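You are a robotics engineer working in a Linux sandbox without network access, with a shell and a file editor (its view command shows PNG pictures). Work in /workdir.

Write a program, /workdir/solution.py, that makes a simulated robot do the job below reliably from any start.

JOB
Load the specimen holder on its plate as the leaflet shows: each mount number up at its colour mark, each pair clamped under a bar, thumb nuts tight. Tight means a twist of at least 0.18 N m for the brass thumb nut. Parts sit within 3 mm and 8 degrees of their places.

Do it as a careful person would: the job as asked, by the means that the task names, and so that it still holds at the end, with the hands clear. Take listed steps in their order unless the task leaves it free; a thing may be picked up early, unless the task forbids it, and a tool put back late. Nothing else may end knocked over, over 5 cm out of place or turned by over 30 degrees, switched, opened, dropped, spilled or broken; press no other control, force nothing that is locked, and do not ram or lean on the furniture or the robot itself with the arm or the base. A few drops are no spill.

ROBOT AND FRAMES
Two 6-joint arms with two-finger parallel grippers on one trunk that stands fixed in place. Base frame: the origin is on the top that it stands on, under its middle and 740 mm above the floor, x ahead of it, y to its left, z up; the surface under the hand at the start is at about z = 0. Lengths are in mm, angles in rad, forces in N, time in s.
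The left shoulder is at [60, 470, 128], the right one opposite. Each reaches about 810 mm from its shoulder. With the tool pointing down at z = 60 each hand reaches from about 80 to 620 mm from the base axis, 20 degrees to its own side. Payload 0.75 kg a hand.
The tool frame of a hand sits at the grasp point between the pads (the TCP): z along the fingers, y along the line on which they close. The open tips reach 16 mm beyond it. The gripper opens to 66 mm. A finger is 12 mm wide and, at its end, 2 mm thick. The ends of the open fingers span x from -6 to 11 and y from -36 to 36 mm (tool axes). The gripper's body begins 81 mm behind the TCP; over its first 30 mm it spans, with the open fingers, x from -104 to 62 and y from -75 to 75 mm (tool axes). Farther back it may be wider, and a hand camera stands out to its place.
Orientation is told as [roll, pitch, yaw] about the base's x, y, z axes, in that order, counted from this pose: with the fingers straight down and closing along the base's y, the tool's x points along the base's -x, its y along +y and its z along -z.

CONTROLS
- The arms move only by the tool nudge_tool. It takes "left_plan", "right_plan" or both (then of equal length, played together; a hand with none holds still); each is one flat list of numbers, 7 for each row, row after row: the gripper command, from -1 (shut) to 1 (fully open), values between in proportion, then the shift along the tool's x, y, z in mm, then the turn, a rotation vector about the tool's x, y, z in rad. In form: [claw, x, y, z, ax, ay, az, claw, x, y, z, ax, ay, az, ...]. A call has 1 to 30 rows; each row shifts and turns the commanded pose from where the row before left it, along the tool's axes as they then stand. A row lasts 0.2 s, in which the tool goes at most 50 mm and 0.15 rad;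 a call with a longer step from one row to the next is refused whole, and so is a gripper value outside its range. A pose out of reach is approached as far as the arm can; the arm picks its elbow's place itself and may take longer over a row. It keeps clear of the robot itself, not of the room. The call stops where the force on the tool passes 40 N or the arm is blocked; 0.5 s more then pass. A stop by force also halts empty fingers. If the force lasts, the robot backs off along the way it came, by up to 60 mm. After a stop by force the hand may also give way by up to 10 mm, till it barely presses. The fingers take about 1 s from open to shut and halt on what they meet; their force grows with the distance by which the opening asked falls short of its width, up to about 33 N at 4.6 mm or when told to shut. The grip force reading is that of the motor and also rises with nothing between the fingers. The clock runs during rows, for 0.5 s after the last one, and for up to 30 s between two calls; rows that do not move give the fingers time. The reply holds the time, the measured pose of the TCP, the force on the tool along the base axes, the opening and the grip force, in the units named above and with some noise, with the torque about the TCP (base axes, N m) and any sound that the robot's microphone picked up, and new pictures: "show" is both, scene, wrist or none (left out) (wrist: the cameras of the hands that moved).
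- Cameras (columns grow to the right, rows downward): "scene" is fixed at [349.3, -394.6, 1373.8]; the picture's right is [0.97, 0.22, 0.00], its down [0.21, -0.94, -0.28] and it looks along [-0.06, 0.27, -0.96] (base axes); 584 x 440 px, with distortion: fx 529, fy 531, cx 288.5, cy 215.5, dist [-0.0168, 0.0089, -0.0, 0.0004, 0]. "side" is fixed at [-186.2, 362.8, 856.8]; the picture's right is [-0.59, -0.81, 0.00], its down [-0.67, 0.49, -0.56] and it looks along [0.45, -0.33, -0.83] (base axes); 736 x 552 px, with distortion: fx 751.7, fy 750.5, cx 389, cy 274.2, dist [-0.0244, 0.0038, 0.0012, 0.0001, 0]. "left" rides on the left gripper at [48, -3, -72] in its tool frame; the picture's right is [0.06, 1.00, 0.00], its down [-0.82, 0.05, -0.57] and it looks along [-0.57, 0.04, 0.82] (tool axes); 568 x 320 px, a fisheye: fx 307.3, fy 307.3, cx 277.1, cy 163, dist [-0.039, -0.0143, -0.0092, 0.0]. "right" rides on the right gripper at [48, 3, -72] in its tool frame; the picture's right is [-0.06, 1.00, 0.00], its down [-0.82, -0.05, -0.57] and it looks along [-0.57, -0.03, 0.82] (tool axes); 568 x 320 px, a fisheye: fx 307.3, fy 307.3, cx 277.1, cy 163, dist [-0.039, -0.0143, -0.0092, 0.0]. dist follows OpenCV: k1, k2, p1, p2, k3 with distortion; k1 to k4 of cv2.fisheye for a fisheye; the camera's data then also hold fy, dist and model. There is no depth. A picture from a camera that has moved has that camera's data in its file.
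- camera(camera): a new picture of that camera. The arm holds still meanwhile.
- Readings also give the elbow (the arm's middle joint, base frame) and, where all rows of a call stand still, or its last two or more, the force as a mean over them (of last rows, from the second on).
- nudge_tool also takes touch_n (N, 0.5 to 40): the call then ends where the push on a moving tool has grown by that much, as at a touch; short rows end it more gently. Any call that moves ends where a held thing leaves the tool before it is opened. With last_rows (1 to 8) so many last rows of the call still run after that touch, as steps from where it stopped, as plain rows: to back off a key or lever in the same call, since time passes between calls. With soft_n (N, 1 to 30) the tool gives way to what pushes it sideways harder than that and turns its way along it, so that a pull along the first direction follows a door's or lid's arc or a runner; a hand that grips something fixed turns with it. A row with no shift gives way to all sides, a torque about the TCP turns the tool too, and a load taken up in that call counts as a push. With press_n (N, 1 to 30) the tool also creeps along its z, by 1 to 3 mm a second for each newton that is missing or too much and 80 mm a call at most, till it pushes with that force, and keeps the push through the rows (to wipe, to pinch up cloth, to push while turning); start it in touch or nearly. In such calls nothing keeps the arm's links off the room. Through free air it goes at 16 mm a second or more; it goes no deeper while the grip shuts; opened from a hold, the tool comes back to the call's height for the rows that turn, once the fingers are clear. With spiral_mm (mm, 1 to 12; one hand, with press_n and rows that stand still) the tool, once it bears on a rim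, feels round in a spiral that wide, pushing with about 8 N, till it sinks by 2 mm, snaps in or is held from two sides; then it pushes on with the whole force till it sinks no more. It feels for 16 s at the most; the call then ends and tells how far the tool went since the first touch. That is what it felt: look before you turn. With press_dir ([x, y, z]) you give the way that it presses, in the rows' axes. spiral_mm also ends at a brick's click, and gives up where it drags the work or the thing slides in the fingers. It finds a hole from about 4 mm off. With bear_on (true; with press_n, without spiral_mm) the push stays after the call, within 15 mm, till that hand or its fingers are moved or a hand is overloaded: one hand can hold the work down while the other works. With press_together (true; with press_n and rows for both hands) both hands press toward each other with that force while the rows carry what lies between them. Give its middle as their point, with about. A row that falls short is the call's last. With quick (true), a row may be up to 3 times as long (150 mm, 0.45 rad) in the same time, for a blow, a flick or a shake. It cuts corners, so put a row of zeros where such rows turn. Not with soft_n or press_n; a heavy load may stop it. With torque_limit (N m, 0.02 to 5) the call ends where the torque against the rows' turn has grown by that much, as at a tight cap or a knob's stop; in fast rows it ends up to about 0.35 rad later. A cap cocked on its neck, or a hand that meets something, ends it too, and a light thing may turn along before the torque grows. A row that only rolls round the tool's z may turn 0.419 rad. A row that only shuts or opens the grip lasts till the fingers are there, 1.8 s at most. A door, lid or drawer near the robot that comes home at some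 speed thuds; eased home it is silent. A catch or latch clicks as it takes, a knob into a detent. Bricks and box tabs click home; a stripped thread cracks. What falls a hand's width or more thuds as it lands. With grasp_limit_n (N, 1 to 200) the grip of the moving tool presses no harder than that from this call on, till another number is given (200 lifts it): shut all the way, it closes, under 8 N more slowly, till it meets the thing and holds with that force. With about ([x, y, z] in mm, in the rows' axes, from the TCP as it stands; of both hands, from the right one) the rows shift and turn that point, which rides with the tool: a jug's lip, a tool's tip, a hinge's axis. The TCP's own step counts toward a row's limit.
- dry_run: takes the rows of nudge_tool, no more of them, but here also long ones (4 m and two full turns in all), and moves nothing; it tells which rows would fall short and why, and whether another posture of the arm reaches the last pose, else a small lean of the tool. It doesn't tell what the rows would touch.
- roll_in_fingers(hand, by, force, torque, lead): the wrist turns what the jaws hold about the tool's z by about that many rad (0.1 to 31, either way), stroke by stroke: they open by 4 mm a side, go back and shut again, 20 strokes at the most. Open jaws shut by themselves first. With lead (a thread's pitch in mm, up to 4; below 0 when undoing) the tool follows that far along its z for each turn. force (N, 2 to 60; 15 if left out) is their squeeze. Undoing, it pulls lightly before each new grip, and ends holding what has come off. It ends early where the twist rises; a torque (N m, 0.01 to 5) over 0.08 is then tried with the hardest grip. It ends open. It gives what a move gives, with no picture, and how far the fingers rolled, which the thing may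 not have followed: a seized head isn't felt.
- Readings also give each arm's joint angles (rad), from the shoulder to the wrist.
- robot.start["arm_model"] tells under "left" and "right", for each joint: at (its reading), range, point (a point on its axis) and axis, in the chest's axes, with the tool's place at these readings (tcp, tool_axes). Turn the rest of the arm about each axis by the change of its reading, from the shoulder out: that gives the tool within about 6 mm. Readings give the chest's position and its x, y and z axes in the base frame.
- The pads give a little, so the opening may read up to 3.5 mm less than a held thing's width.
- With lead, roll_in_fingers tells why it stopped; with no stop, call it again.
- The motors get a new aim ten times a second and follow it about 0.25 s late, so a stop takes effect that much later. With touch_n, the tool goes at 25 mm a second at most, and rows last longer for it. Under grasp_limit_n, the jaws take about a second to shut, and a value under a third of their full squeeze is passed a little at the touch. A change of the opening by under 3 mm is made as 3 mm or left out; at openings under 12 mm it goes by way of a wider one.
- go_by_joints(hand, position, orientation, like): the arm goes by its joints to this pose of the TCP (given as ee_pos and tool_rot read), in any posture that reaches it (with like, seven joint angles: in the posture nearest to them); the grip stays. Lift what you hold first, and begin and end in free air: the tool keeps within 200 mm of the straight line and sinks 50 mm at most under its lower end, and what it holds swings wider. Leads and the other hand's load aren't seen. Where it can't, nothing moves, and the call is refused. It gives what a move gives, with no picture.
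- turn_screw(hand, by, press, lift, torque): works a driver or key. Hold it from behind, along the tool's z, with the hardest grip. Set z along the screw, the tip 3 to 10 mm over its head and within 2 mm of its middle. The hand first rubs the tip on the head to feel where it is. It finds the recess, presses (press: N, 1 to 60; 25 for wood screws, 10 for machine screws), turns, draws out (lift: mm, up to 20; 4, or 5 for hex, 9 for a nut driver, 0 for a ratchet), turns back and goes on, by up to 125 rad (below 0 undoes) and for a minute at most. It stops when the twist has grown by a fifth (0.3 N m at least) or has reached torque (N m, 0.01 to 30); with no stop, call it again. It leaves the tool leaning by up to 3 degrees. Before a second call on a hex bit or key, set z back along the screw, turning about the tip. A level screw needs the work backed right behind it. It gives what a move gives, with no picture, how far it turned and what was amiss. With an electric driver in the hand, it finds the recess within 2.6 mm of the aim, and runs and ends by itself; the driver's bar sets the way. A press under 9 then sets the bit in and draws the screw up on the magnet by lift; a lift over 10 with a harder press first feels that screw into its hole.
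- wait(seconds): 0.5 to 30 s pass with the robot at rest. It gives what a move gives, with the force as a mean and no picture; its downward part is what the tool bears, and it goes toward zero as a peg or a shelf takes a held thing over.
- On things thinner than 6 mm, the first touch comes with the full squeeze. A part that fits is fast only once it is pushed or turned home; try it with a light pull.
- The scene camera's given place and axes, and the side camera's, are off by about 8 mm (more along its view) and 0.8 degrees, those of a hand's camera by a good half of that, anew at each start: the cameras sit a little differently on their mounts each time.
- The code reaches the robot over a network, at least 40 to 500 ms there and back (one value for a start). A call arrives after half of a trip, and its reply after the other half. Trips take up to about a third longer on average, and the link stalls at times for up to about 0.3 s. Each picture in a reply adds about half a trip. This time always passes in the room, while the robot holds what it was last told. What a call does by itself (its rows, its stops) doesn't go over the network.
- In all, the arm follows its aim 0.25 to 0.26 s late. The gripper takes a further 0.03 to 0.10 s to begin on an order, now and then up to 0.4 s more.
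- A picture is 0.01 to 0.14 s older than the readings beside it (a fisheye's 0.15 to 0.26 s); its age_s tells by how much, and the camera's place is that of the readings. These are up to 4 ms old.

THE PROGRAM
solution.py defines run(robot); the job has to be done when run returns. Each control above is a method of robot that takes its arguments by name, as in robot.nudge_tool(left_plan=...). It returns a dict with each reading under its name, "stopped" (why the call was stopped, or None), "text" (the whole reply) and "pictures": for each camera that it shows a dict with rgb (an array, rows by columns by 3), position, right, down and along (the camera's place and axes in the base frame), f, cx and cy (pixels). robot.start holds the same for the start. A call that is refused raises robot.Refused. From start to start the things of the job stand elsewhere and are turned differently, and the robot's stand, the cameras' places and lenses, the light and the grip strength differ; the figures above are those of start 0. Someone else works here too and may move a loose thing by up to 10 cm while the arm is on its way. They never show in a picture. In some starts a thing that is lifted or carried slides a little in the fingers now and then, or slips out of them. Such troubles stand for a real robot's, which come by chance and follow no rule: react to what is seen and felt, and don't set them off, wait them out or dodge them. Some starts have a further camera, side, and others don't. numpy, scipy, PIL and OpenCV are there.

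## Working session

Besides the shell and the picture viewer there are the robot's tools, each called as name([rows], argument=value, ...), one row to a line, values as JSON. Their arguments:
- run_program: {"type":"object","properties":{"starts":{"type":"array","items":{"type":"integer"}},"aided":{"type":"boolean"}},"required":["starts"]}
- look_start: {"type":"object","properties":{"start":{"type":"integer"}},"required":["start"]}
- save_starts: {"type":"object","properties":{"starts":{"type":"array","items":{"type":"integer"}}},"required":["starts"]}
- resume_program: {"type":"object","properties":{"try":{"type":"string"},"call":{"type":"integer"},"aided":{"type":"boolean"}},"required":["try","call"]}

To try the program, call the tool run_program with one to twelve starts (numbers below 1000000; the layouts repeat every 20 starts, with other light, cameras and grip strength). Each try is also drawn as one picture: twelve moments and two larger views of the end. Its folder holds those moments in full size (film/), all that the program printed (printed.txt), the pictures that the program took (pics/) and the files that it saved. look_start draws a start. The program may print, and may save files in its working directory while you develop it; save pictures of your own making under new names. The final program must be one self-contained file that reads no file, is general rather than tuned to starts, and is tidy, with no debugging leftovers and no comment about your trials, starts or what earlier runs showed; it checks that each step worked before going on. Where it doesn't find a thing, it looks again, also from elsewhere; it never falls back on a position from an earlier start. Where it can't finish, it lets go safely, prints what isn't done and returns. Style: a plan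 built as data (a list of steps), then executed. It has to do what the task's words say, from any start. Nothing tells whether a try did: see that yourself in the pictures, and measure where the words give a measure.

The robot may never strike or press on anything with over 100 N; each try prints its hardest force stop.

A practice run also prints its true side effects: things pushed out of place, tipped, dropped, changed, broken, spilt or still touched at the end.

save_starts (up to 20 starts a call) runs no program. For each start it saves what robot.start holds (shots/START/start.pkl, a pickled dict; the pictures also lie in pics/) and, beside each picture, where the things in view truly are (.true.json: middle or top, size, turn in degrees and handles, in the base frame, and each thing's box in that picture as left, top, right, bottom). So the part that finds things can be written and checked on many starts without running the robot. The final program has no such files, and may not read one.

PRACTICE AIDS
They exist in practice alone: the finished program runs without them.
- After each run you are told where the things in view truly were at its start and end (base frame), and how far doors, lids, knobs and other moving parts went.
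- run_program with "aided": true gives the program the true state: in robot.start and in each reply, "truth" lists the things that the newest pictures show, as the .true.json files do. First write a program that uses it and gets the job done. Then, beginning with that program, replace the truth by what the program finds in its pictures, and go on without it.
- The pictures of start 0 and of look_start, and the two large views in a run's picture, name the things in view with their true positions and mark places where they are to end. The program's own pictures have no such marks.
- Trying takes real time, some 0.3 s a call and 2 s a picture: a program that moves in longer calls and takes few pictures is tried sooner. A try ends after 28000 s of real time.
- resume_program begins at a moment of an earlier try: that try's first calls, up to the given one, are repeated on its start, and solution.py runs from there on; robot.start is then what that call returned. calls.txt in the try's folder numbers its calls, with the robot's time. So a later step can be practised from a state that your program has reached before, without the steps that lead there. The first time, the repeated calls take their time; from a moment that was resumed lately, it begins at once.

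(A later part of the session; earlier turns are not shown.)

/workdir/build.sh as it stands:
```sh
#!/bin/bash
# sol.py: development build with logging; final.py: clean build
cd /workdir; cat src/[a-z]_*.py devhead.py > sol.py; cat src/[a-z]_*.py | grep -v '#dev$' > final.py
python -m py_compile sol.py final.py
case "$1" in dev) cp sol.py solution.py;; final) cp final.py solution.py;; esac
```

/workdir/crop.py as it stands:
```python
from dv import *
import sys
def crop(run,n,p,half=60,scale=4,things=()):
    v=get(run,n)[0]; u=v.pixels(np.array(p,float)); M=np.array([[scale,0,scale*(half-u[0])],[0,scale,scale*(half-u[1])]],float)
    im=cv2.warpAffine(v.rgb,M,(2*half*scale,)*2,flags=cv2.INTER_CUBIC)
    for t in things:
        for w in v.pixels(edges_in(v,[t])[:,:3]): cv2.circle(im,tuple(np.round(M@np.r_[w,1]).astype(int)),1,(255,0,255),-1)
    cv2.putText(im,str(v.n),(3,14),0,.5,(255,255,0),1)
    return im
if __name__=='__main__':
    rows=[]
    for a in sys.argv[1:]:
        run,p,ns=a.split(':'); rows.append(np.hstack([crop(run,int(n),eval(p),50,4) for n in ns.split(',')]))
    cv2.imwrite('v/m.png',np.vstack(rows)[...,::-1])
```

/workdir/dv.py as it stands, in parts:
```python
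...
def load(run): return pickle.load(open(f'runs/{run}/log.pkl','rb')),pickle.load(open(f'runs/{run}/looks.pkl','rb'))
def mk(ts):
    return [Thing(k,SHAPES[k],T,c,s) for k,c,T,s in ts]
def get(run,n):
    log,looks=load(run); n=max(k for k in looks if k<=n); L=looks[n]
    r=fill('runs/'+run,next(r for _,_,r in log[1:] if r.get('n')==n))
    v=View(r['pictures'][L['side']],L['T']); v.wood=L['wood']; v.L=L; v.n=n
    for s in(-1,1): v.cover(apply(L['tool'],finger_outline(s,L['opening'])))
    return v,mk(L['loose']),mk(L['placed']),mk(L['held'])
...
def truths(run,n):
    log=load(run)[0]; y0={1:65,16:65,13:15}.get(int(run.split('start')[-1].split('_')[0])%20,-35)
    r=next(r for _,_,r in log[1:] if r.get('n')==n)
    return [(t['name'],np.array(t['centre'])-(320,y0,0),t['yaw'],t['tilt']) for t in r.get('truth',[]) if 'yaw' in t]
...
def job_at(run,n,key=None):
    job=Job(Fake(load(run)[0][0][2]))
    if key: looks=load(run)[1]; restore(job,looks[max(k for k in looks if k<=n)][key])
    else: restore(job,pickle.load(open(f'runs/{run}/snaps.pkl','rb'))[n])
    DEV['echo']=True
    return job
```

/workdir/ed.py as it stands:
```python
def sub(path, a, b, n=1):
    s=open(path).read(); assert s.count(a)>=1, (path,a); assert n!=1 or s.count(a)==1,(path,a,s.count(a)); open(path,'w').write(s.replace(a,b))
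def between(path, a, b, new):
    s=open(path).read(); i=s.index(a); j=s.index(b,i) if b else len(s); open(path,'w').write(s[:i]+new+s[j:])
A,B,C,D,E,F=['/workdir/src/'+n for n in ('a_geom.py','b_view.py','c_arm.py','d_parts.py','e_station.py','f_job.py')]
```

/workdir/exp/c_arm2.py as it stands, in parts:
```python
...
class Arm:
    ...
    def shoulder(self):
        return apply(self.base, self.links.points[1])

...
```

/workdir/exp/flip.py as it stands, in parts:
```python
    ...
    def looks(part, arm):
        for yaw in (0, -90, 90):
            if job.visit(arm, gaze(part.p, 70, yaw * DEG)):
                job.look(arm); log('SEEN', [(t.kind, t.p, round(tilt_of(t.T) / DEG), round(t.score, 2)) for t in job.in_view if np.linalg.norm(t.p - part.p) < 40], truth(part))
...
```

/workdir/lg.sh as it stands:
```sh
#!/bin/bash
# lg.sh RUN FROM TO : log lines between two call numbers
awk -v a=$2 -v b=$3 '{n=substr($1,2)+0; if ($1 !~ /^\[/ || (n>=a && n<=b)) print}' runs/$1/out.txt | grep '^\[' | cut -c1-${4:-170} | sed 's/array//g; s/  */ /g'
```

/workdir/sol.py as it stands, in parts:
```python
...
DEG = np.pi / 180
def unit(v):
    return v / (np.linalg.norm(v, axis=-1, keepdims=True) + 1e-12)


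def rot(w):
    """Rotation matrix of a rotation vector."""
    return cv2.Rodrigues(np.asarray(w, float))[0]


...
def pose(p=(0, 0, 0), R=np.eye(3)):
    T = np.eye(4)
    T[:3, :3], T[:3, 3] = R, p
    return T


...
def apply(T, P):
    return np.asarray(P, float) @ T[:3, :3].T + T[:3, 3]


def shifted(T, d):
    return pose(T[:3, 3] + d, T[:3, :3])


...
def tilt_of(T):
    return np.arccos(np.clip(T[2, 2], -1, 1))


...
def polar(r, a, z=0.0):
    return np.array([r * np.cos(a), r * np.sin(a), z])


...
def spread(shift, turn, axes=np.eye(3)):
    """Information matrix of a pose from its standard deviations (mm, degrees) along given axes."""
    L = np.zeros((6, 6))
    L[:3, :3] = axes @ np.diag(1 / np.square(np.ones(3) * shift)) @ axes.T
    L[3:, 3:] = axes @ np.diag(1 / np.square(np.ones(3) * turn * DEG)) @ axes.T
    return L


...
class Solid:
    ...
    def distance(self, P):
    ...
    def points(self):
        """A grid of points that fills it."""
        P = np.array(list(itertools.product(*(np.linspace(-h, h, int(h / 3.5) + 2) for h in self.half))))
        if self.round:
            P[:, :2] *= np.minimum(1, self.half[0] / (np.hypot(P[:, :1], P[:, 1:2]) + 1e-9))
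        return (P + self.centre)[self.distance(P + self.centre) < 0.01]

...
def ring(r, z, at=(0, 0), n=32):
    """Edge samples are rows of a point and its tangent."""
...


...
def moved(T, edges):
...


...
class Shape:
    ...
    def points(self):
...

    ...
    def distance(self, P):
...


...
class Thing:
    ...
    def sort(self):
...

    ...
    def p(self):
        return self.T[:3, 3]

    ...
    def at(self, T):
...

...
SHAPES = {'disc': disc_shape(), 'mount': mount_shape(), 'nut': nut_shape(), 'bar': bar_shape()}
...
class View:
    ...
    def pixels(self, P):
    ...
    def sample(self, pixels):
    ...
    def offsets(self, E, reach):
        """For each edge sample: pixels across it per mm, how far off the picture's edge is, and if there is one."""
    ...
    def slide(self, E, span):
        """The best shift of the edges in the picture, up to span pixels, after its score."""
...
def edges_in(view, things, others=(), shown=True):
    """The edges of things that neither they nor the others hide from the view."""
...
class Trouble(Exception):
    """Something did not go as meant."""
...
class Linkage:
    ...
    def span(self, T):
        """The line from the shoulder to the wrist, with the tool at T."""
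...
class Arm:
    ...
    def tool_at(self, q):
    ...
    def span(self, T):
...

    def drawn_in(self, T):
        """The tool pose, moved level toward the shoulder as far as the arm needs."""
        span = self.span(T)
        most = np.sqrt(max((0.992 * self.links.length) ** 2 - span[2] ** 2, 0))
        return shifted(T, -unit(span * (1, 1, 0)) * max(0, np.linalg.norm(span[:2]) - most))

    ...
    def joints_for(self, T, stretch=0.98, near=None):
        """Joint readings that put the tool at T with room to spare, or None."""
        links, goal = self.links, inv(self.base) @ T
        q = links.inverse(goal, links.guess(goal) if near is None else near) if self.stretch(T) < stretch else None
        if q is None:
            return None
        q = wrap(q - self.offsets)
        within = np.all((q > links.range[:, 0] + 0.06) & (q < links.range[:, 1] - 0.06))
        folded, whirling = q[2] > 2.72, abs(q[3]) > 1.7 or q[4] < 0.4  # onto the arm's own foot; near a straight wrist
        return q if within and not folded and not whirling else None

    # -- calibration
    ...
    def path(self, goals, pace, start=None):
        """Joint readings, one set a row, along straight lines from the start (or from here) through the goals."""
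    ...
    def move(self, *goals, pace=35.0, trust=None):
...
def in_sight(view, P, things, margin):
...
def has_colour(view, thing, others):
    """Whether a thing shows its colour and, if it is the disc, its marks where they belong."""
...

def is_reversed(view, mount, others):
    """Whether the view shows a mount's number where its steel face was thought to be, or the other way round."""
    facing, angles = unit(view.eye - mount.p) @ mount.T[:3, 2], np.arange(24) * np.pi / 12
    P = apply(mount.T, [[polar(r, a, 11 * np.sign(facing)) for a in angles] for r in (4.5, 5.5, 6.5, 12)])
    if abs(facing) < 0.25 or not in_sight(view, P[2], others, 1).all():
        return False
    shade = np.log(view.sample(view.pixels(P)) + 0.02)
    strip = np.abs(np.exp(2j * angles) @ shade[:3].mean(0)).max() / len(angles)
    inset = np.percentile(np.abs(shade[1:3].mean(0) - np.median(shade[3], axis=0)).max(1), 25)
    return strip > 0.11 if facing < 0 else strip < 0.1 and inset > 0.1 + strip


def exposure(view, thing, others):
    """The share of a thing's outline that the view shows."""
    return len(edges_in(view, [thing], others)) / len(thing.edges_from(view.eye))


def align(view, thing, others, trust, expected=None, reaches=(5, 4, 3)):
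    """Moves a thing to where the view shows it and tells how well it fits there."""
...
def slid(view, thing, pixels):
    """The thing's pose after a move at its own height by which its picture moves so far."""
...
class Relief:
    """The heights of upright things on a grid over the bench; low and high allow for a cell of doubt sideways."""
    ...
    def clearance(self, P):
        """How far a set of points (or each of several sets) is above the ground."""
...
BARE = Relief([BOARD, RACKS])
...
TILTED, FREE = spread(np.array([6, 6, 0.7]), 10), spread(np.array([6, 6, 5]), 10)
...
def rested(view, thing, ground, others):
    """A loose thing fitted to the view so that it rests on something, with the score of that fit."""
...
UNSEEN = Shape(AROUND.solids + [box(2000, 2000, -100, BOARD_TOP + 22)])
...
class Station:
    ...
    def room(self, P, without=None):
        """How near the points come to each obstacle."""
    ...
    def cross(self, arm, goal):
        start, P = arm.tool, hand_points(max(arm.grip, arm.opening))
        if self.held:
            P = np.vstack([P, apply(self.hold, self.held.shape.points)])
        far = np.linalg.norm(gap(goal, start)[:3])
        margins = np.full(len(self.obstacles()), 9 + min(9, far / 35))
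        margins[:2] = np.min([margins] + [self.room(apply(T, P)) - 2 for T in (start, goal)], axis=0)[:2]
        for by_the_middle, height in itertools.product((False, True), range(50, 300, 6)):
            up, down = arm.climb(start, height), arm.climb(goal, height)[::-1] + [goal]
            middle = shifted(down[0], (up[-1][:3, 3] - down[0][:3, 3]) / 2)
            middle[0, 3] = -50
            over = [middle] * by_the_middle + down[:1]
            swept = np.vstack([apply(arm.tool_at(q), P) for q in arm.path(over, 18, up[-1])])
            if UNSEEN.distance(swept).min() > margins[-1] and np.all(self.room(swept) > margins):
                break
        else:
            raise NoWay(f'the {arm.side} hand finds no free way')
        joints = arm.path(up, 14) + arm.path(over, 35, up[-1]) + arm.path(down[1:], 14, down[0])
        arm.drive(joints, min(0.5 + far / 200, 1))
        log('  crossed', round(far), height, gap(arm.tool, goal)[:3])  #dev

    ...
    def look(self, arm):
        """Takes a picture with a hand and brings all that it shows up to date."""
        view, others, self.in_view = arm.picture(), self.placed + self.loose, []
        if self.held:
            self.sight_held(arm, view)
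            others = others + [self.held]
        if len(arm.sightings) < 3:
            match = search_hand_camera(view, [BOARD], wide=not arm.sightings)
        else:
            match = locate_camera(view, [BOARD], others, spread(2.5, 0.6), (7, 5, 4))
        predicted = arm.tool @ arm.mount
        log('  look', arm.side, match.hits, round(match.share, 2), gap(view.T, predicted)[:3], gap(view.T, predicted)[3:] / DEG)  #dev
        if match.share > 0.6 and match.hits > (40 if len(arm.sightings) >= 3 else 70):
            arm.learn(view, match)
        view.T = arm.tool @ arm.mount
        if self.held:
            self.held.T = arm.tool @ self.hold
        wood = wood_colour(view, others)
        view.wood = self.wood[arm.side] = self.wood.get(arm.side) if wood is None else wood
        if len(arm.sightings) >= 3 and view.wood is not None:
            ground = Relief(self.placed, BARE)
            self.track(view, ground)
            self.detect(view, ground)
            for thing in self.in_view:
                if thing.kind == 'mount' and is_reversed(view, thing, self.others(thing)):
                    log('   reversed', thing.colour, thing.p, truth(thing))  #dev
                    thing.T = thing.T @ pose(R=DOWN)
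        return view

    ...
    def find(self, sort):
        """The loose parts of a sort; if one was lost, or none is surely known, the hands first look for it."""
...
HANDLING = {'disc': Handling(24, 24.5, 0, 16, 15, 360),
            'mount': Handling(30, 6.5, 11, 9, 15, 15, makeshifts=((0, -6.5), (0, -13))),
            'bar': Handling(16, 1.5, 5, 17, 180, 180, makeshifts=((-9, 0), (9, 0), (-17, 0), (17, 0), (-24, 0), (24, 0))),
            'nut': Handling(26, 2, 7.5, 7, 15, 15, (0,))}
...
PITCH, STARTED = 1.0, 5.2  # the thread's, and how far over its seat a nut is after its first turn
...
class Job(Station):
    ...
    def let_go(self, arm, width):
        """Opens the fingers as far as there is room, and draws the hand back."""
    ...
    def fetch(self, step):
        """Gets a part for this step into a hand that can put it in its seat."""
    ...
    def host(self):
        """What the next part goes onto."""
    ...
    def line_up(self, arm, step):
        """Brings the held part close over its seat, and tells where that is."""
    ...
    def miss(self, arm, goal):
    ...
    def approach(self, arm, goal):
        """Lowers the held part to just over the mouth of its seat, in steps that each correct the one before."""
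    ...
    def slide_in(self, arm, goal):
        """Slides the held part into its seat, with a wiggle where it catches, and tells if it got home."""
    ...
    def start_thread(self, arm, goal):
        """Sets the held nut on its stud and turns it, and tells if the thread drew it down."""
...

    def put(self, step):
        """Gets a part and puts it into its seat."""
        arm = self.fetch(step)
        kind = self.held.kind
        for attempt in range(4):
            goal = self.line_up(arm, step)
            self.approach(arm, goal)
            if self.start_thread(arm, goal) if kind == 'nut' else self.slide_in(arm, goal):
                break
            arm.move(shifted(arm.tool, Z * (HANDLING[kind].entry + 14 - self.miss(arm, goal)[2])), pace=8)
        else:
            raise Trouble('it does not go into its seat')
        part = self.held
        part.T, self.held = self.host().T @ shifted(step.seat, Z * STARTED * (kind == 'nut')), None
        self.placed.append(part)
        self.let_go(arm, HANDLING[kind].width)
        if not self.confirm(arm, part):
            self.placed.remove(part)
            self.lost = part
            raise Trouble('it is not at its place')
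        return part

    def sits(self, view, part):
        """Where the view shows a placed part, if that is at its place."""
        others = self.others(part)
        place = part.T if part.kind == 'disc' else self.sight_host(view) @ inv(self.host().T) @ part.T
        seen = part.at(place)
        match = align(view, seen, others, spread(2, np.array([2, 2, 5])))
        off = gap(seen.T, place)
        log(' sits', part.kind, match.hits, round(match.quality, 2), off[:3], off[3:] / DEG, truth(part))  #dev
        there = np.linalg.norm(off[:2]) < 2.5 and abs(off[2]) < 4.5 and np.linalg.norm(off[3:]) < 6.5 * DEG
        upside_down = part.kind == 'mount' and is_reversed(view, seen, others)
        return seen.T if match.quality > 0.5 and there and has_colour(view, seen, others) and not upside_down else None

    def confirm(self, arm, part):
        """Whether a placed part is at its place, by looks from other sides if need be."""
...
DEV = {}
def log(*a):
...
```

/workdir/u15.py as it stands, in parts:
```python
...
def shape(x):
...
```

```bash
cd /workdir && python - <<'E'
from ed import *
sub(C,"""        folded, whirling = q[2] > 2.72, abs(q[3]) > 1.7 or q[4] < 0.4  # onto the arm's own foot; near a straight wrist
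        return q if within and not folded and not whirling else None
""","""        cramped = self.is_cramped(T) or not -1 < q[0] < 2 or q[2] > 2.72
        whirling = abs(q[3]) > 1.7 or q[4] < 0.4  # near a straight wrist
        return q if within and not cramped and not whirling else None
""")
sub(C,"""    def drawn_in(self, T):""","""    def is_cramped(self, T):
        \"\"\"Whether a tool pose brings the wrist over the arm's own shoulder.\"\"\"
        return np.linalg.norm(self.span(T)[:2]) < 105

    def drawn_in(self, T):""")
sub(E,"""            swept = np.vstack([apply(arm.tool_at(q), P) for q in arm.path(over, 18, up[-1])])
            if UNSEEN.distance(swept).min() > margins[-1] and np.all(self.room(swept) > margins):
                break
""","""            poses = [arm.tool_at(q) for q in arm.path(over, 18, up[-1])]
            swept = np.vstack([apply(T, P) for T in poses])
            clear = UNSEEN.distance(swept).min() > margins[-1] and np.all(self.room(swept) > margins)
            if clear and not any(map(arm.is_cramped, poses)):
                break
""")
E
grep -n "TROUBLE\|DROP\|STEP" runs/038_start1003/out.txt | cut -c1-200 | tail -14; ./lg.sh 038_start1003 338 400 220 | grep -v "  look\|loose\|host" | head -70
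```

```text
340:[269 560] STEP bar over the green pair
348:[277 578] DROP bar [-60.49 159.04  57.01]
349:[277 578] TROUBLE injected drop None
350:[279 582] STEP bar over the green pair
404:[322 694] STEP bar over the black pair
429:[340 730] STEP nut onto the stud over the red pair
438:[348 755] DROP nut [ -79.5  -200.39   89.13]
439:[348 755] TROUBLE injected drop None
440:[350 758] STEP nut onto the stud over the red pair
463:[369 811] TROUBLE the right arm was stopped (stopped in row 14 (right hand): the held thing left the tool; the commanded pose is now the measured one) None
464:[371 814] STEP nut onto the stud over the red pair
482:[386 876] TROUBLE the left arm was stopped (stopped in row 3 (left hand): the force on the tool passed its limit at 44 N (the readings are from after the stop); the commanded pose is now the measu
491:[398 902] STEP nut onto the stud over the red pair
553:[450 1047] TROUBLE it is not at its place (array([-39.28,   0.47,  71.7 ]), ('true', array([-43.,   0.,  20.]), -61.0, 0))
[340 730] look left 54 0.74 [ 0.59 0.48 -0.95] [-0.26 -0.21 0.02]
[340 730] sits bar 65 0.77 [ 0.99 -0.8 -1.66] [-0.03 0.14 1.09] ('true', ([20., 33., 54.]), 151.0, 0)
[340 730] STEP nut onto the stud over the red pair
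[340 730] MARK
[340 730] choose right [-105.4 -337.59 19.48] 0 hand 0 lean 0 False
[341 738] crossed 393 50 [0.59 2.01 0.31]
[342 741] crossed 230 68 [-1.12 1.88 0.83]
[343 741] look right 30 1.0 [-0.9 -0.41 -0. ] [-0.06 0.08 -0.17]
[343 741] pick nut brass [-105.3 -336.23 19.58] 0.82 change [0.1 1.36 0.1 ] [-0. -0. 0.07] ('true', ([-106., -337., 20.]), -61.0, 0)
[345 746] at [ 1.1 -0.1 0.05]
[346 747] gripped 24.5 32.7
[348 755] DROP nut [ -79.5 -200.39 89.13]
[348 755] TROUBLE injected drop None
[350 758] STEP nut onto the stud over the red pair
[350 758] MARK
[351 764] crossed 33 50 [ 1.4 1.66 -0.31]
[352 764] look right 135 0.85 [-1.45 -0.32 -0.37] [ 0.01 -0.19 -0.05]
[352 764] found nut brass [-124.06 -239.45 19.51] 0 0.69
[353 771] crossed 20 50 [-0.61 -0.08 -0.34]
[354 771] look right 56 0.95 [-0.83 0.06 -0.08] [ 0.04 -0.04 -0.03]
[354 771] choose right [-123.02 -238.55 19.5 ] 0 hand 0 lean 0 False
[356 782] crossed 65 50 [ 0.24 0.33 -0.77]
[357 782] look right 35 1.0 [-0.78 -0.13 0.09] [0.02 0.02 0.05]
[357 782] pick nut brass [-123.95 -240.8 19.34] 0.76 change [-0.93 -2.25 -0.16] [-5.13 4.29 1.15] ('true', ([-123., -240., 20.]), -145.0, 180)
[359 786] at [-0.42 0.02 0.01]
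[360 787] gripped 24.7 32.8
[362 799] crossed 264 92 [-0.64 -0.99 -4.33]
[363 799] held [0.76, 0.69] [-0.65 -0.27 0.24] [-0.09 0.62 0. ] at [-0.51 -0.26 12.78]
[363 799] look right 82 0.81 [0.06 0.17 0.45] [ 0.08 0.07 -0.02]
[364 800] lower 15 [ 0.4 1.2 15.2] [ 0.53 -0.18 0.05] [0.8, 1.8, 1.3]
[365 801] lower 12.5 [-0.15 0.21 12.76] [0.08 0.02 0.06] [0.9, -0.1, 0.7]
[366 802] lower 10.5 [ 0.14 -0.12 11.94] [-0.04 0.06 -0.17] [-0.6, 0.3, 1.1]
[367 804] lower 4.5 [-0.9 -1.29 5.74] [0.03 0.14 0.24] [-0.8, -2.6, 8.5]
[368 807] first 5.742497290773031 [-1.96 0.06 5.76] [-0.8, -2.4, 3.8] 0.05858286106108386 ('true', ([-41., -2., 74.]), 55.0, 174)
[369 811] TROUBLE the right arm was stopped (stopped in row 14 (right hand): the held thing left the tool; the commanded pose is now the measured one) None
[371 814] STEP nut onto the stud over the red pair
[371 814] MARK
[373 827] crossed 37 50 [-0.65 0.46 -1.51]
[374 827] look right 76 0.58 [3.47 0.57 0.43] [ 0.05 -0.33 -0.45]
[374 827] found nut brass [-41.59 -8.26 66.52] 180 0.69
[375 833] crossed 49 50 [ 1.06 -0.12 -1.6 ]
[376 833] look right 163 0.76 [5.15 2.46 3.39] [ 0.62 -0.08 -0.36]
[376 833] choose left [-43.6 -10.55 66.54] 180 hand 50 lean 130 [-20. 260. 19.5]
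[377 856] crossed 331 50 [-2.66 -0.27 0.38]
[378 861] crossed 382 50 [-1.24 -0.48 -7.72]
[379 861] look left 40 0.4 [-0.65 0.62 -3.17] [0.27 0.11 1.16]
[379 861] pick nut brass [-46.71 -8.7 66.59] 0.67 change [-3.11 1.85 0.05] [-0. 0. -0.49] ('true', ([-45., -8., 72.]), 60.0, 180)
[381 864] at [-0.86 -0.56 -0.72]
[382 866] gripped 24.5 32.9
[384 874] crossed 257 104 [-13.32 -9.76 18.04]
[385 874] held [0.46, 0.26] [-0.65 -0.46 0.05] [0.07 0.48 0.17] at [ 1.66 -0.46 13.12]
[385 874] look left 15 0.56 [ 0.6 -1.31 -1.35] [-0.63 -0.86 0.17]
[386 876] TROUBLE the left arm was stopped (stopped in row 3 (left hand): the force on the tool passed its limit at 44 N (the readings are from after the stop); the commanded pose is now the measured one) None
[389 883] crossed 39 74 [ 3.71 -6.55 18.5 ]
[390 883] held [0.4, 0.38] [-0.15 0.4 0.03] [-0. 0.37 -0.01] at [ 2.16 0.4 13.1 ]
[390 883] look left 15 0.41 [ 0.47 -0.83 -2.58] [-0.45 -0.24 0.12]
[393 894] crossed 20 68 [ 3.8 -6.71 18.03]
[394 894] held [0.33, 0.42] [-0.38 -0.82 -3.71] [-0.32 -6.86 -1.03] at [ 1.93 -0.82 9.36]
[394 894] look left 14 0.37 [ 0.45 -0.7 -2.37] [-0.38 -0.03 0.04]
[398 902] STEP nut onto the stud over the red pair
[398 902] MARK
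[399 906] crossed 34 50 [-1.11 -0.53 0.52]
[400 906] look left 12 0.13 [ 1.95 -3.18 -2.83] [-1.04 -0.07 -0.21]
```

```bash
cd /workdir && ./build.sh dev; python - <<'E'
from dv import *
import glob
for d in sorted(glob.glob('runs/03[2-8]_*')):
    run=d[5:]
    try: log,looks=load(run)
    except Exception as e: continue
    if not looks: continue
    ns=[]
    for n in looks:
        try: tr=[t for t in truths(run,n) if 'nut' in t[0] and t[3]>170 and t[1][2]<50]
        except StopIteration: continue
        if tr and np.linalg.norm(looks[n]['T'][:3,3]-tr[0][1])<260: ns.append(n)
    if ns: print(run,ns)
    load.cache_clear()
E
```

```text
036_start4000 [338, 340]
036_start4001 [364, 366, 375, 377, 379]
036_start4003 [333, 335]
036_start4006 [346, 348]
036_start4009 [248, 278, 287, 289, 298, 300, 318, 327, 329, 332, 341, 343, 345]
036_start4017 [294, 296, 298, 307, 309, 315, 321, 325, 330, 336, 338, 355, 364, 366, 375, 377]
037_start4014 [569]
038_start1003 [352, 354, 357]
```

```bash
cd /workdir && python crop.py 038_start1003:-123,-240,20:352,354,357,357 038_start1003:-106,-337,20:343,343,343,343
```

```text
(no output)
```

View /workdir/v/m.png

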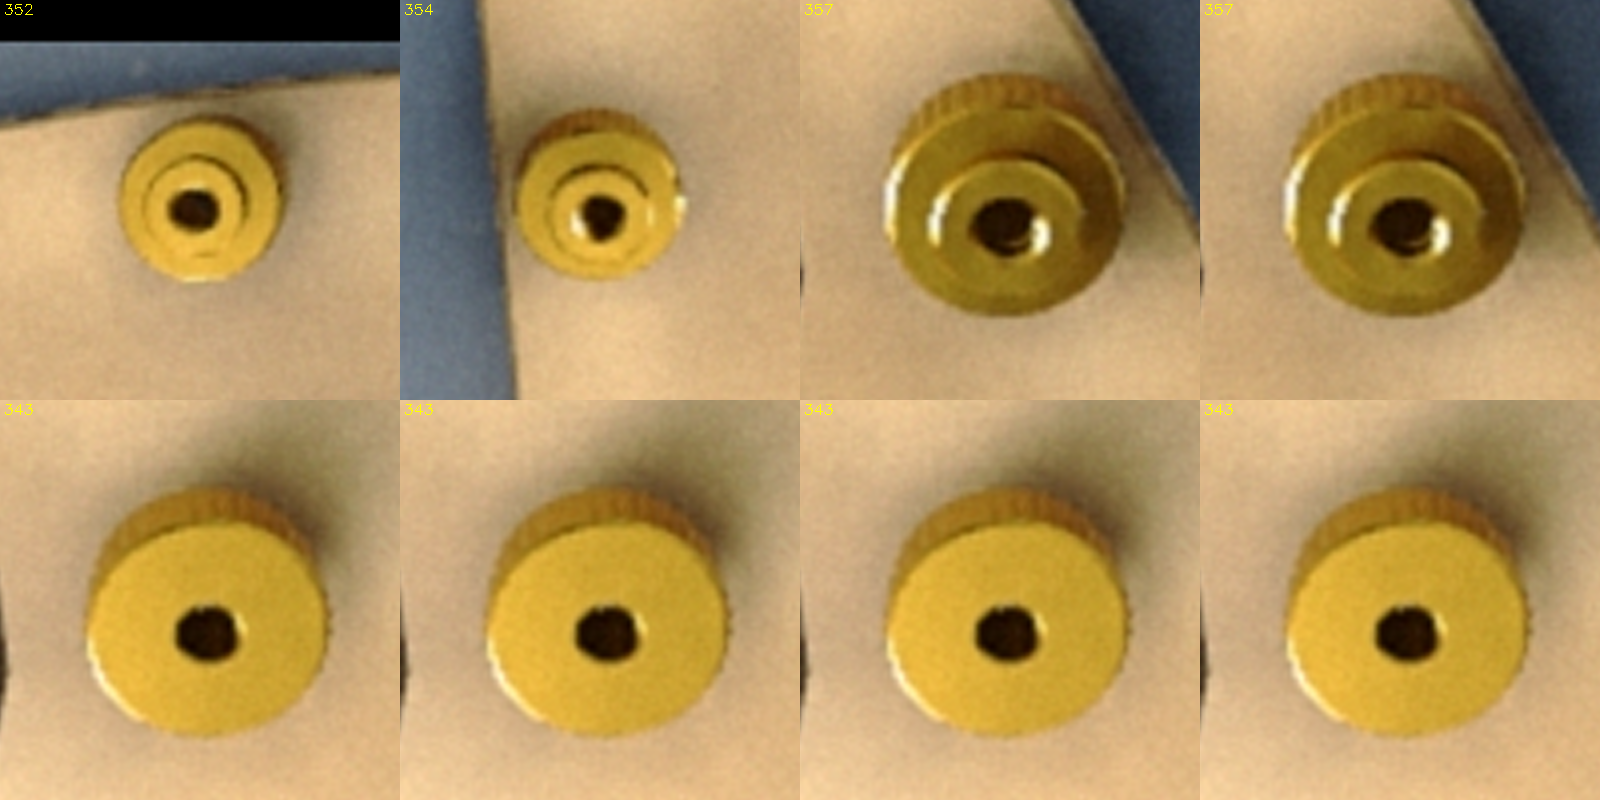

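```bash
cd /workdir && cat > n29.py <<'E'
from dv import *
import glob,sys
rows=[]
def feat(v,t):
    facing=unit(v.eye-t.p)@t.T[:3,2]
    a=np.arange(24)*np.pi/12
    rs=np.arange(5.5,10.6,.5)
    P=apply(t.T,[[polar(r,b,7.5*np.sign(facing)) for b in a] for r in rs])
    sh=np.log(v.sample(v.pixels(P))+0.02).mean(2)
    E=moved(t.T,ring(7.7,7.5*np.sign(facing),n=24))
    g,d,f=v.offsets(E,2)
    curv=np.abs(sh[:-4]+sh[4:]-2*sh[2:-2]).max(0)
    return abs(facing),f.mean(),np.median(np.ptp(sh[2:8],axis=0)),np.median(curv),np.percentile(curv,35)
for d in sorted(glob.glob('runs/036_*')+glob.glob('runs/038_start1*')+glob.glob('runs/030_*')):
    run=d[5:]; log,looks=load(run)
    for n in looks:
        L=looks[n]; loose=[t for t in mk(L['loose']) if t.kind=='nut' and np.linalg.norm(t.p-L['T'][:3,3])<260 and abs(t.T[2,2])>.95]
        if not loose: continue
        try: trs=[t for t in truths(run,n) if 'nut' in t[0]]
        except StopIteration: continue
        v=None
        for t in loose:
            tr=[x for x in trs if np.linalg.norm(x[1]-t.p)<6]
            if not tr: continue
            v=v or get(run,n)[0]
            if exposure(v,t,[])<0.8: continue
            rows.append((run,n,tr[0][3],round(tilt_of(t.T)/DEG),t.score,np.linalg.norm(t.p-v.eye),*feat(v,t)))
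    load.cache_clear()
pickle.dump(rows,open('v/nutrows.pkl','wb'))
up=np.array([r[4:] for r in rows if r[2]<10]); print(len(up)); print(np.percentile(up,[0,1,5,50,95,99,100],axis=0))
for r in rows:
    if r[2]>170: print(r[:4],np.array(r[4:]))
E
python n29.py
```

```text
356
[[  0.68 110.65   0.37   0.     0.     0.01   0.  ]
 [  0.73 113.25   0.55   0.     0.01   0.01   0.01]
 [  0.76 121.34   0.64   0.     0.01   0.01   0.01]
 [  0.82 186.11   0.89   0.     0.03   0.02   0.02]
 [  0.87 252.03   0.95   0.12   0.07   0.06   0.05]
 [  0.89 257.02   1.     0.35   0.12   0.08   0.07]
 [  0.91 258.96   1.     0.5    0.25   0.08   0.07]]
('030_start20', 481, 180, 180) [  0.8  211.52   0.91   1.     0.31   0.42   0.23]
('030_start20', 483, 180, 180) [  0.72 226.51   0.56   0.96   0.62   0.28   0.24]
('030_start20', 647, 180, 180) [  0.82 139.52   0.97   1.     0.34   0.57   0.54]
('036_start4000', 338, 180, 180) [  0.68 215.98   0.84   0.79   0.17   0.17   0.12]
('036_start4000', 340, 180, 180) [  0.73 126.06   0.97   1.     0.47   0.84   0.66]
('036_start4001', 364, 180, 180) [  0.73 212.02   0.91   0.62   0.24   0.32   0.18]
('036_start4001', 366, 180, 180) [  0.76 138.33   0.97   0.96   0.31   0.54   0.48]
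('036_start4001', 375, 180, 5) [  0.72 212.13   0.88   0.83   0.27   0.5    0.42]
('036_start4001', 377, 180, 180) [  0.79 144.56   0.92   1.     0.64   0.57   0.44]
('036_start4001', 379, 180, 180) [  0.81 136.75   0.97   0.96   0.32   0.6    0.49]
('036_start4003', 333, 180, 180) [  0.75 211.06   0.94   0.96   0.21   0.25   0.14]
('036_start4003', 335, 180, 180) [  0.77 127.3    0.96   1.     0.46   0.72   0.6 ]
('036_start4006', 346, 180, 180) [  0.71 215.59   0.88   0.79   0.28   0.37   0.31]
('036_start4006', 348, 180, 180) [  0.73 135.49   0.97   1.     0.52   0.9    0.62]
('036_start4009', 248, 180, 177) [  0.68 212.21   0.84   0.58   0.05   0.11   0.1 ]
('036_start4009', 287, 180, 180) [  0.76 252.35   0.72   0.96   0.17   0.13   0.09]
('036_start4009', 298, 180, 180) [  0.74 252.53   0.73   0.92   0.15   0.09   0.09]
('036_start4009', 318, 180, 180) [  0.77 125.28   0.97   1.     0.46   0.88   0.78]
('036_start4009', 329, 180, 175) [  0.72 195.51   0.89   0.92   0.28   0.38   0.28]
('036_start4009', 332, 180, 180) [  0.81 129.75   0.99   1.     0.51   0.8    0.66]
('036_start4009', 341, 180, 0) [  0.71 193.5    0.95   0.88   0.21   0.39   0.33]
('036_start4009', 343, 180, 180) [  0.75 130.89   0.9    0.88   0.41   0.51   0.21]
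('036_start4009', 345, 180, 180) [  0.79 127.96   0.96   1.     0.6    0.85   0.78]
('036_start4017', 294, 180, 4) [  0.74 182.74   0.95   1.     0.29   0.27   0.22]
('036_start4017', 296, 180, 180) [  0.76 127.2    0.93   0.83   0.28   0.35   0.28]
('036_start4017', 307, 180, 180) [  0.7  205.26   0.87   0.71   0.21   0.22   0.13]
('036_start4017', 309, 180, 180) [  0.76 120.52   0.97   1.     0.47   0.79   0.61]
('036_start4017', 338, 180, 180) [  0.76 179.93   0.63   1.     0.39   0.25   0.13]
('036_start4017', 355, 180, 180) [  0.73 121.62   0.97   1.     0.48   0.88   0.68]
('036_start4017', 364, 180, 4) [  0.7  191.34   0.92   0.92   0.2    0.35   0.24]
('036_start4017', 366, 180, 0) [  0.7  125.63   0.93   0.92   0.63   0.88   0.69]
('036_start4017', 375, 180, 180) [  0.73 194.89   0.91   0.83   0.12   0.16   0.14]
('036_start4017', 377, 180, 180) [  0.77 121.89   0.97   1.     0.4    0.7    0.57]
('038_start1003', 352, 180, 0) [  0.69 197.11   0.96   0.92   0.29   0.47   0.34]
('038_start1003', 354, 180, 0) [  0.8  194.92   0.92   0.96   0.35   0.54   0.35]
('038_start1003', 357, 180, 7) [  0.76 136.41   0.87   0.71   0.56   0.69   0.38]
('038_start1003', 379, 180, 180) [  0.67 121.33   0.9    0.92   0.32   0.53   0.34]
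```

```bash
cd /workdir && python - <<'E'
import glob,re,numpy as np
m=[]
for f in glob.glob('runs/03[0-8]_*/out.txt'):
    for l in open(f):
        if 'crossed' in l:
            try: v=np.array(l[l.rindex('[')+1:l.rindex(']')].split(),float); m.append((np.linalg.norm(v),f[5:-8],l.strip()))
            except Exception: pass
m.sort(reverse=True); print(len(m)); [print(x[1:]) for x in m[:14]]; print(np.percentile([x[0] for x in m],[50,90,99,99.9]))
E
```

```text
4881
('038_start1003', '[384 874]   crossed 257 104 [-13.32  -9.76  18.04]')
('038_start1003', '[389 883]   crossed 39 74 [ 3.71 -6.55 18.5 ]')
('038_start1003', '[393 894]   crossed 20 68 [ 3.8  -6.71 18.03]')
('030_start21', '[134 261]   crossed 457 74 [ -2.7    2.37 -13.96]')
('031_start1018', '[374 1092]   crossed 523 50 [  1.38  -0.7  -13.73]')
('030_start28', '[177 395]   crossed 340 104 [ -1.98   1.55 -13.55]')
('030_start22', '[184 335]   crossed 341 104 [  1.64   2.07 -13.48]')
('030_start16', '[206 462]   crossed 381 104 [  1.81   3.14 -12.39]')
('038_start3012', '[45 125]   crossed 198 92 [ -1.63   2.37 -12.41]')
('030_start24', '[621 944]   crossed 425 116 [  1.61  -2.98 -12.18]')
('030_start25', '[617 878]   crossed 421 116 [  1.19  -2.17 -12.17]')
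('031_start1018', '[56 178]   crossed 181 92 [  1.34   5.22 -11.06]')
('036_start4003', '[44 136]   crossed 198 92 [  0.38   2.46 -12.  ]')
('033_start3015', '[45 133]   crossed 198 92 [ -0.52   2.57 -11.88]')
[ 2.26962552  5.54751296 10.43821204 13.78561186]
```

```bash
cd /workdir && cp -r src bak/src_038 && python - <<'E'
from ed import *
between(D,'def is_reversed(view, mount, others):','def exposure(','''def is_reversed(view, part, others):
    """Whether the view shows a mount's or a nut's other end than was thought."""
    facing, angles = unit(view.eye - part.p) @ part.T[:3, 2], np.arange(24) * np.pi / 12
    end = np.sign(facing) * part.shape.points[:, 2].max()
    P = apply(part.T, [[polar(r, a, end) for a in angles] for r in (4.5, 5.5, 6.5, 12)])
    if part.kind not in ('mount', 'nut') or abs(facing) < 0.25 or not in_sight(view, P[2], others, 1).all():
        return False
    if part.kind == 'nut':  # its top is plain, its underside has a collar
        collar = view.offsets(moved(part.T, ring(7.7, end)), 2)[2].mean()
        return abs(facing) > 0.6 and (collar < 0.3 if facing < 0 else collar > 0.55)
    shade = np.log(view.sample(view.pixels(P)) + 0.02)  # a mount's number is on a strip, its steel face is round
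    strip = np.abs(np.exp(2j * angles) @ shade[:3].mean(0)).max() / len(angles)
    inset = np.percentile(np.abs(shade[1:3].mean(0) - np.median(shade[3], axis=0)).max(1), 25)
    return strip > 0.11 if facing < 0 else strip < 0.1 and inset > 0.1 + strip


''')
sub(E,"if thing.kind == 'mount' and is_reversed(view, thing, self.others(thing)):","if is_reversed(view, thing, self.others(thing)):")
sub(F,"""        upside_down = part.kind == 'mount' and is_reversed(view, seen, others)
        return seen.T if match.quality > 0.5 and there and has_colour(view, seen, others) and not upside_down else None
""","""        looks_right = match.quality > 0.5 and has_colour(view, seen, others) and not is_reversed(view, seen, others)
        return seen.T if there and looks_right else None
""")
between(F,'    def put(self, step):','    def sits(','''    def insert(self, step):
        """Gets a part and leaves it in its seat; tells which arm and part it was."""
        arm = self.fetch(step)
        kind = self.held.kind
        for attempt in range(4):
            goal = self.line_up(arm, step)
            self.approach(arm, goal)
            if self.start_thread(arm, goal) if kind == 'nut' else self.slide_in(arm, goal):
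                part, self.held = self.held, None
                return arm, part
            arm.move(shifted(arm.tool, Z * (HANDLING[kind].entry + 14 - self.miss(arm, goal)[2])), pace=8)
        raise Trouble('it does not go into its seat')

    def put(self, step):
        """Puts a part into its seat and makes sure that it sits there."""
        kind = step.sort[0]
        place = self.host().T @ shifted(step.seat, Z * STARTED * (kind == 'nut'))
        caught = [t for t in self.find(step.sort) if kind == 'nut' and np.linalg.norm(t.p - place[:3, 3]) < 9]
        arm, part = (self.arms[min(self.busy)], caught[0]) if caught else self.insert(step)
        part.T = place
        self.placed.append(part)
        if caught:  # the thread may hold it, so it is not lifted off again
            self.loose.remove(part)
        else:
            self.let_go(arm, HANDLING[kind].width)
        if not self.confirm(arm, part):
            self.placed.remove(part)
            self.lost = part
            raise Trouble('it is not at its place')
        return part

''')
E
./build.sh dev; cat > n30.py <<'E'
from dv import *
import glob,sys
from collections import Counter
c=Counter()
for d in sorted(glob.glob('runs/036_*')+glob.glob('runs/038_start1*')+glob.glob('runs/030_*')):
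    run=d[5:]; log,looks=load(run)
    for n in looks:
        L=looks[n]; al=mk(L['loose'])+mk(L['placed']); loose=[t for t in al if t.kind=='nut' and np.linalg.norm(t.p-L['T'][:3,3])<260]
        if not loose: continue
        try: trs=[t for t in truths(run,n) if 'nut' in t[0]]
        except StopIteration: continue
        v=None
        for t in loose:
            tr=[x for x in trs if np.linalg.norm(x[1]-t.p)<8]
            if not tr: continue
            v=v or get(run,n)[0]
            if exposure(v,t,[])<0.6: continue
            others=[o for o in al+mk(L['held']) if o is not t]
            if t.p[2]>60:
                align(v,t,others,spread(2,np.array([2,2,5])))
            wrong=abs(tr[0][3]-tilt_of(t.T)/DEG)>120; rev=bool(is_reversed(v,t,others)); c[t.p[2]>60,round(tr[0][3]/90),wrong,rev]+=1
            if wrong!=rev: print(run,n,t.p,tr[0][3],round(tilt_of(t.T)/DEG),wrong,rev,round(np.linalg.norm(t.p-v.eye)))
    load.cache_clear()
print(c)
E
python n30.py
```

```text
Counter({(False, 0, False, False): 391, (True, 0, False, False): 235, (False, 1, False, False): 35, (False, 2, False, False): 29, (False, 2, True, True): 8, (True, 2, False, False): 3})
```

```bash
cd /workdir && cat > n31.py <<'E'
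from dv import *
run='038_start1014'; p=np.array([-40,85,33.])
ims=[]
import crop
for n in (334,336,339,341,356):
    v=get(run,n)[0]; job=job_at(run,v.n,'before'); DEV['echo']=False; ground=Relief(job.placed,BARE)
    best=[]
    for yaw in range(0,360,12):
        for pitch in (20,):
            R=rot(Z*yaw*DEG)@rot(Y*pitch*DEG)@rot(X*np.pi/2)
            t=Thing('bar',SHAPES['bar'],pose(p,R),'black'); E=edges_in(v,[t])
            s,sh=v.slide(E,20); best.append((s/len(E)**.5,yaw,t.at(slid(v,t,sh))))
    best.sort(key=lambda b:-b[0]); res=[]
    for s,yaw,t in best[:3]:
        f=t.at(t.T); q=align(v,f,job.placed,FREE).quality
        r=rested(v,t,ground,job.placed); res.append(r)
        print(n,round(s,2),yaw,'free',round(q,2),f.p,f.T[2,:3],'rested',round(r.score,2),r.p,r.T[2,:3],round(ground.clearance(r.points),1))
    ims.append(crop.crop(run,n,p,50,4,[max(res,key=lambda r:r.score)]))
cv2.imwrite('v/m.png',np.hstack(ims[:4])[...,::-1])
E
python n31.py
```

```text
334 4.57 132 free 0.72 [-40.61  85.02  32.97] [-0.34  0.92 -0.17] rested 0.63 [-40.41  84.82  33.02] [-0.33  0.93 -0.18] -0.6
334 3.6 324 free 0.57 [-39.69  84.88  31.88] [-0.17  0.97  0.15] rested 0.38 [-39.21  84.57  32.06] [-0.01  0.99  0.16] -12.2
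334 3.37 144 free 0.26 [-43.23  83.95  34.54] [-0.39  0.92 -0.06] rested 0.29 [-42.78  83.16  33.46] [-0.49  0.87 -0.03] -1.8
336 4.36 132 free 0.75 [-40.87  84.58  33.69] [-0.4   0.91 -0.16] rested 0.67 [-40.89  84.55  33.73] [-0.4   0.9  -0.15] 0.6
336 2.47 324 free 0.32 [-42.74  85.47  34.84] [-0.19  0.97  0.17] rested 0.13 [-41.45  84.19  34.77] [-0.09  0.96  0.27] -10.4
336 2.37 336 free 0.41 [-29.84  77.81  31.81] [-0.24  0.95  0.17] rested 0.27 [-31.35  78.86  31.83] [-0.06  0.98  0.21] -15.0
339 3.96 132 free 0.65 [-40.26  83.91  33.48] [-0.27  0.94 -0.18] rested 0.45 [-40.19  83.85  33.56] [-0.28  0.94 -0.18] -2.6
339 2.84 300 free 0.5 [-38.66  84.54  36.04] [-0.25  0.97  0.07] rested 0.25 [-38.12  82.84  36.03] [-0.2   0.97  0.13] -15.1
339 2.29 144 free 0.34 [-40.85  84.66  33.72] [-0.37  0.92 -0.12] rested 0.35 [-41.    84.44  33.89] [-0.38  0.91 -0.18] 1.2
341 5.44 132 free 0.83 [-41.16  85.02  33.67] [-0.38  0.91 -0.16] rested 0.75 [-41.15  85.    33.66] [-0.39  0.91 -0.17] 0.8
341 5.01 324 free 0.63 [-41.42  84.71  35.29] [0.04 0.98 0.19] rested 0.51 [-42.1   85.16  35.29] [0.24 0.95 0.18] -1.4
341 4.52 144 free 0.82 [-41.09  84.99  33.58] [-0.37  0.91 -0.17] rested 0.74 [-41.11  85.    33.59] [-0.38  0.91 -0.17] 0.8
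356 4.59 132 free 0.81 [-40.63  87.15  32.16] [-0.43  0.9  -0.06] rested 0.74 [-41.37  85.97  33.55] [-0.44  0.9  -0.06] -0.3
356 4.54 144 free 0.81 [-40.17  87.69  31.5 ] [-0.42  0.91 -0.06] rested 0.73 [-41.05  86.53  32.91] [-0.43  0.9  -0.06] -0.9
356 4.3 0 free 0.67 [-42.29  88.7   31.26] [-0.37  0.92  0.09] rested 0.46 [-42.7   88.83  31.23] [-0.39  0.92  0.09] -1.5
```

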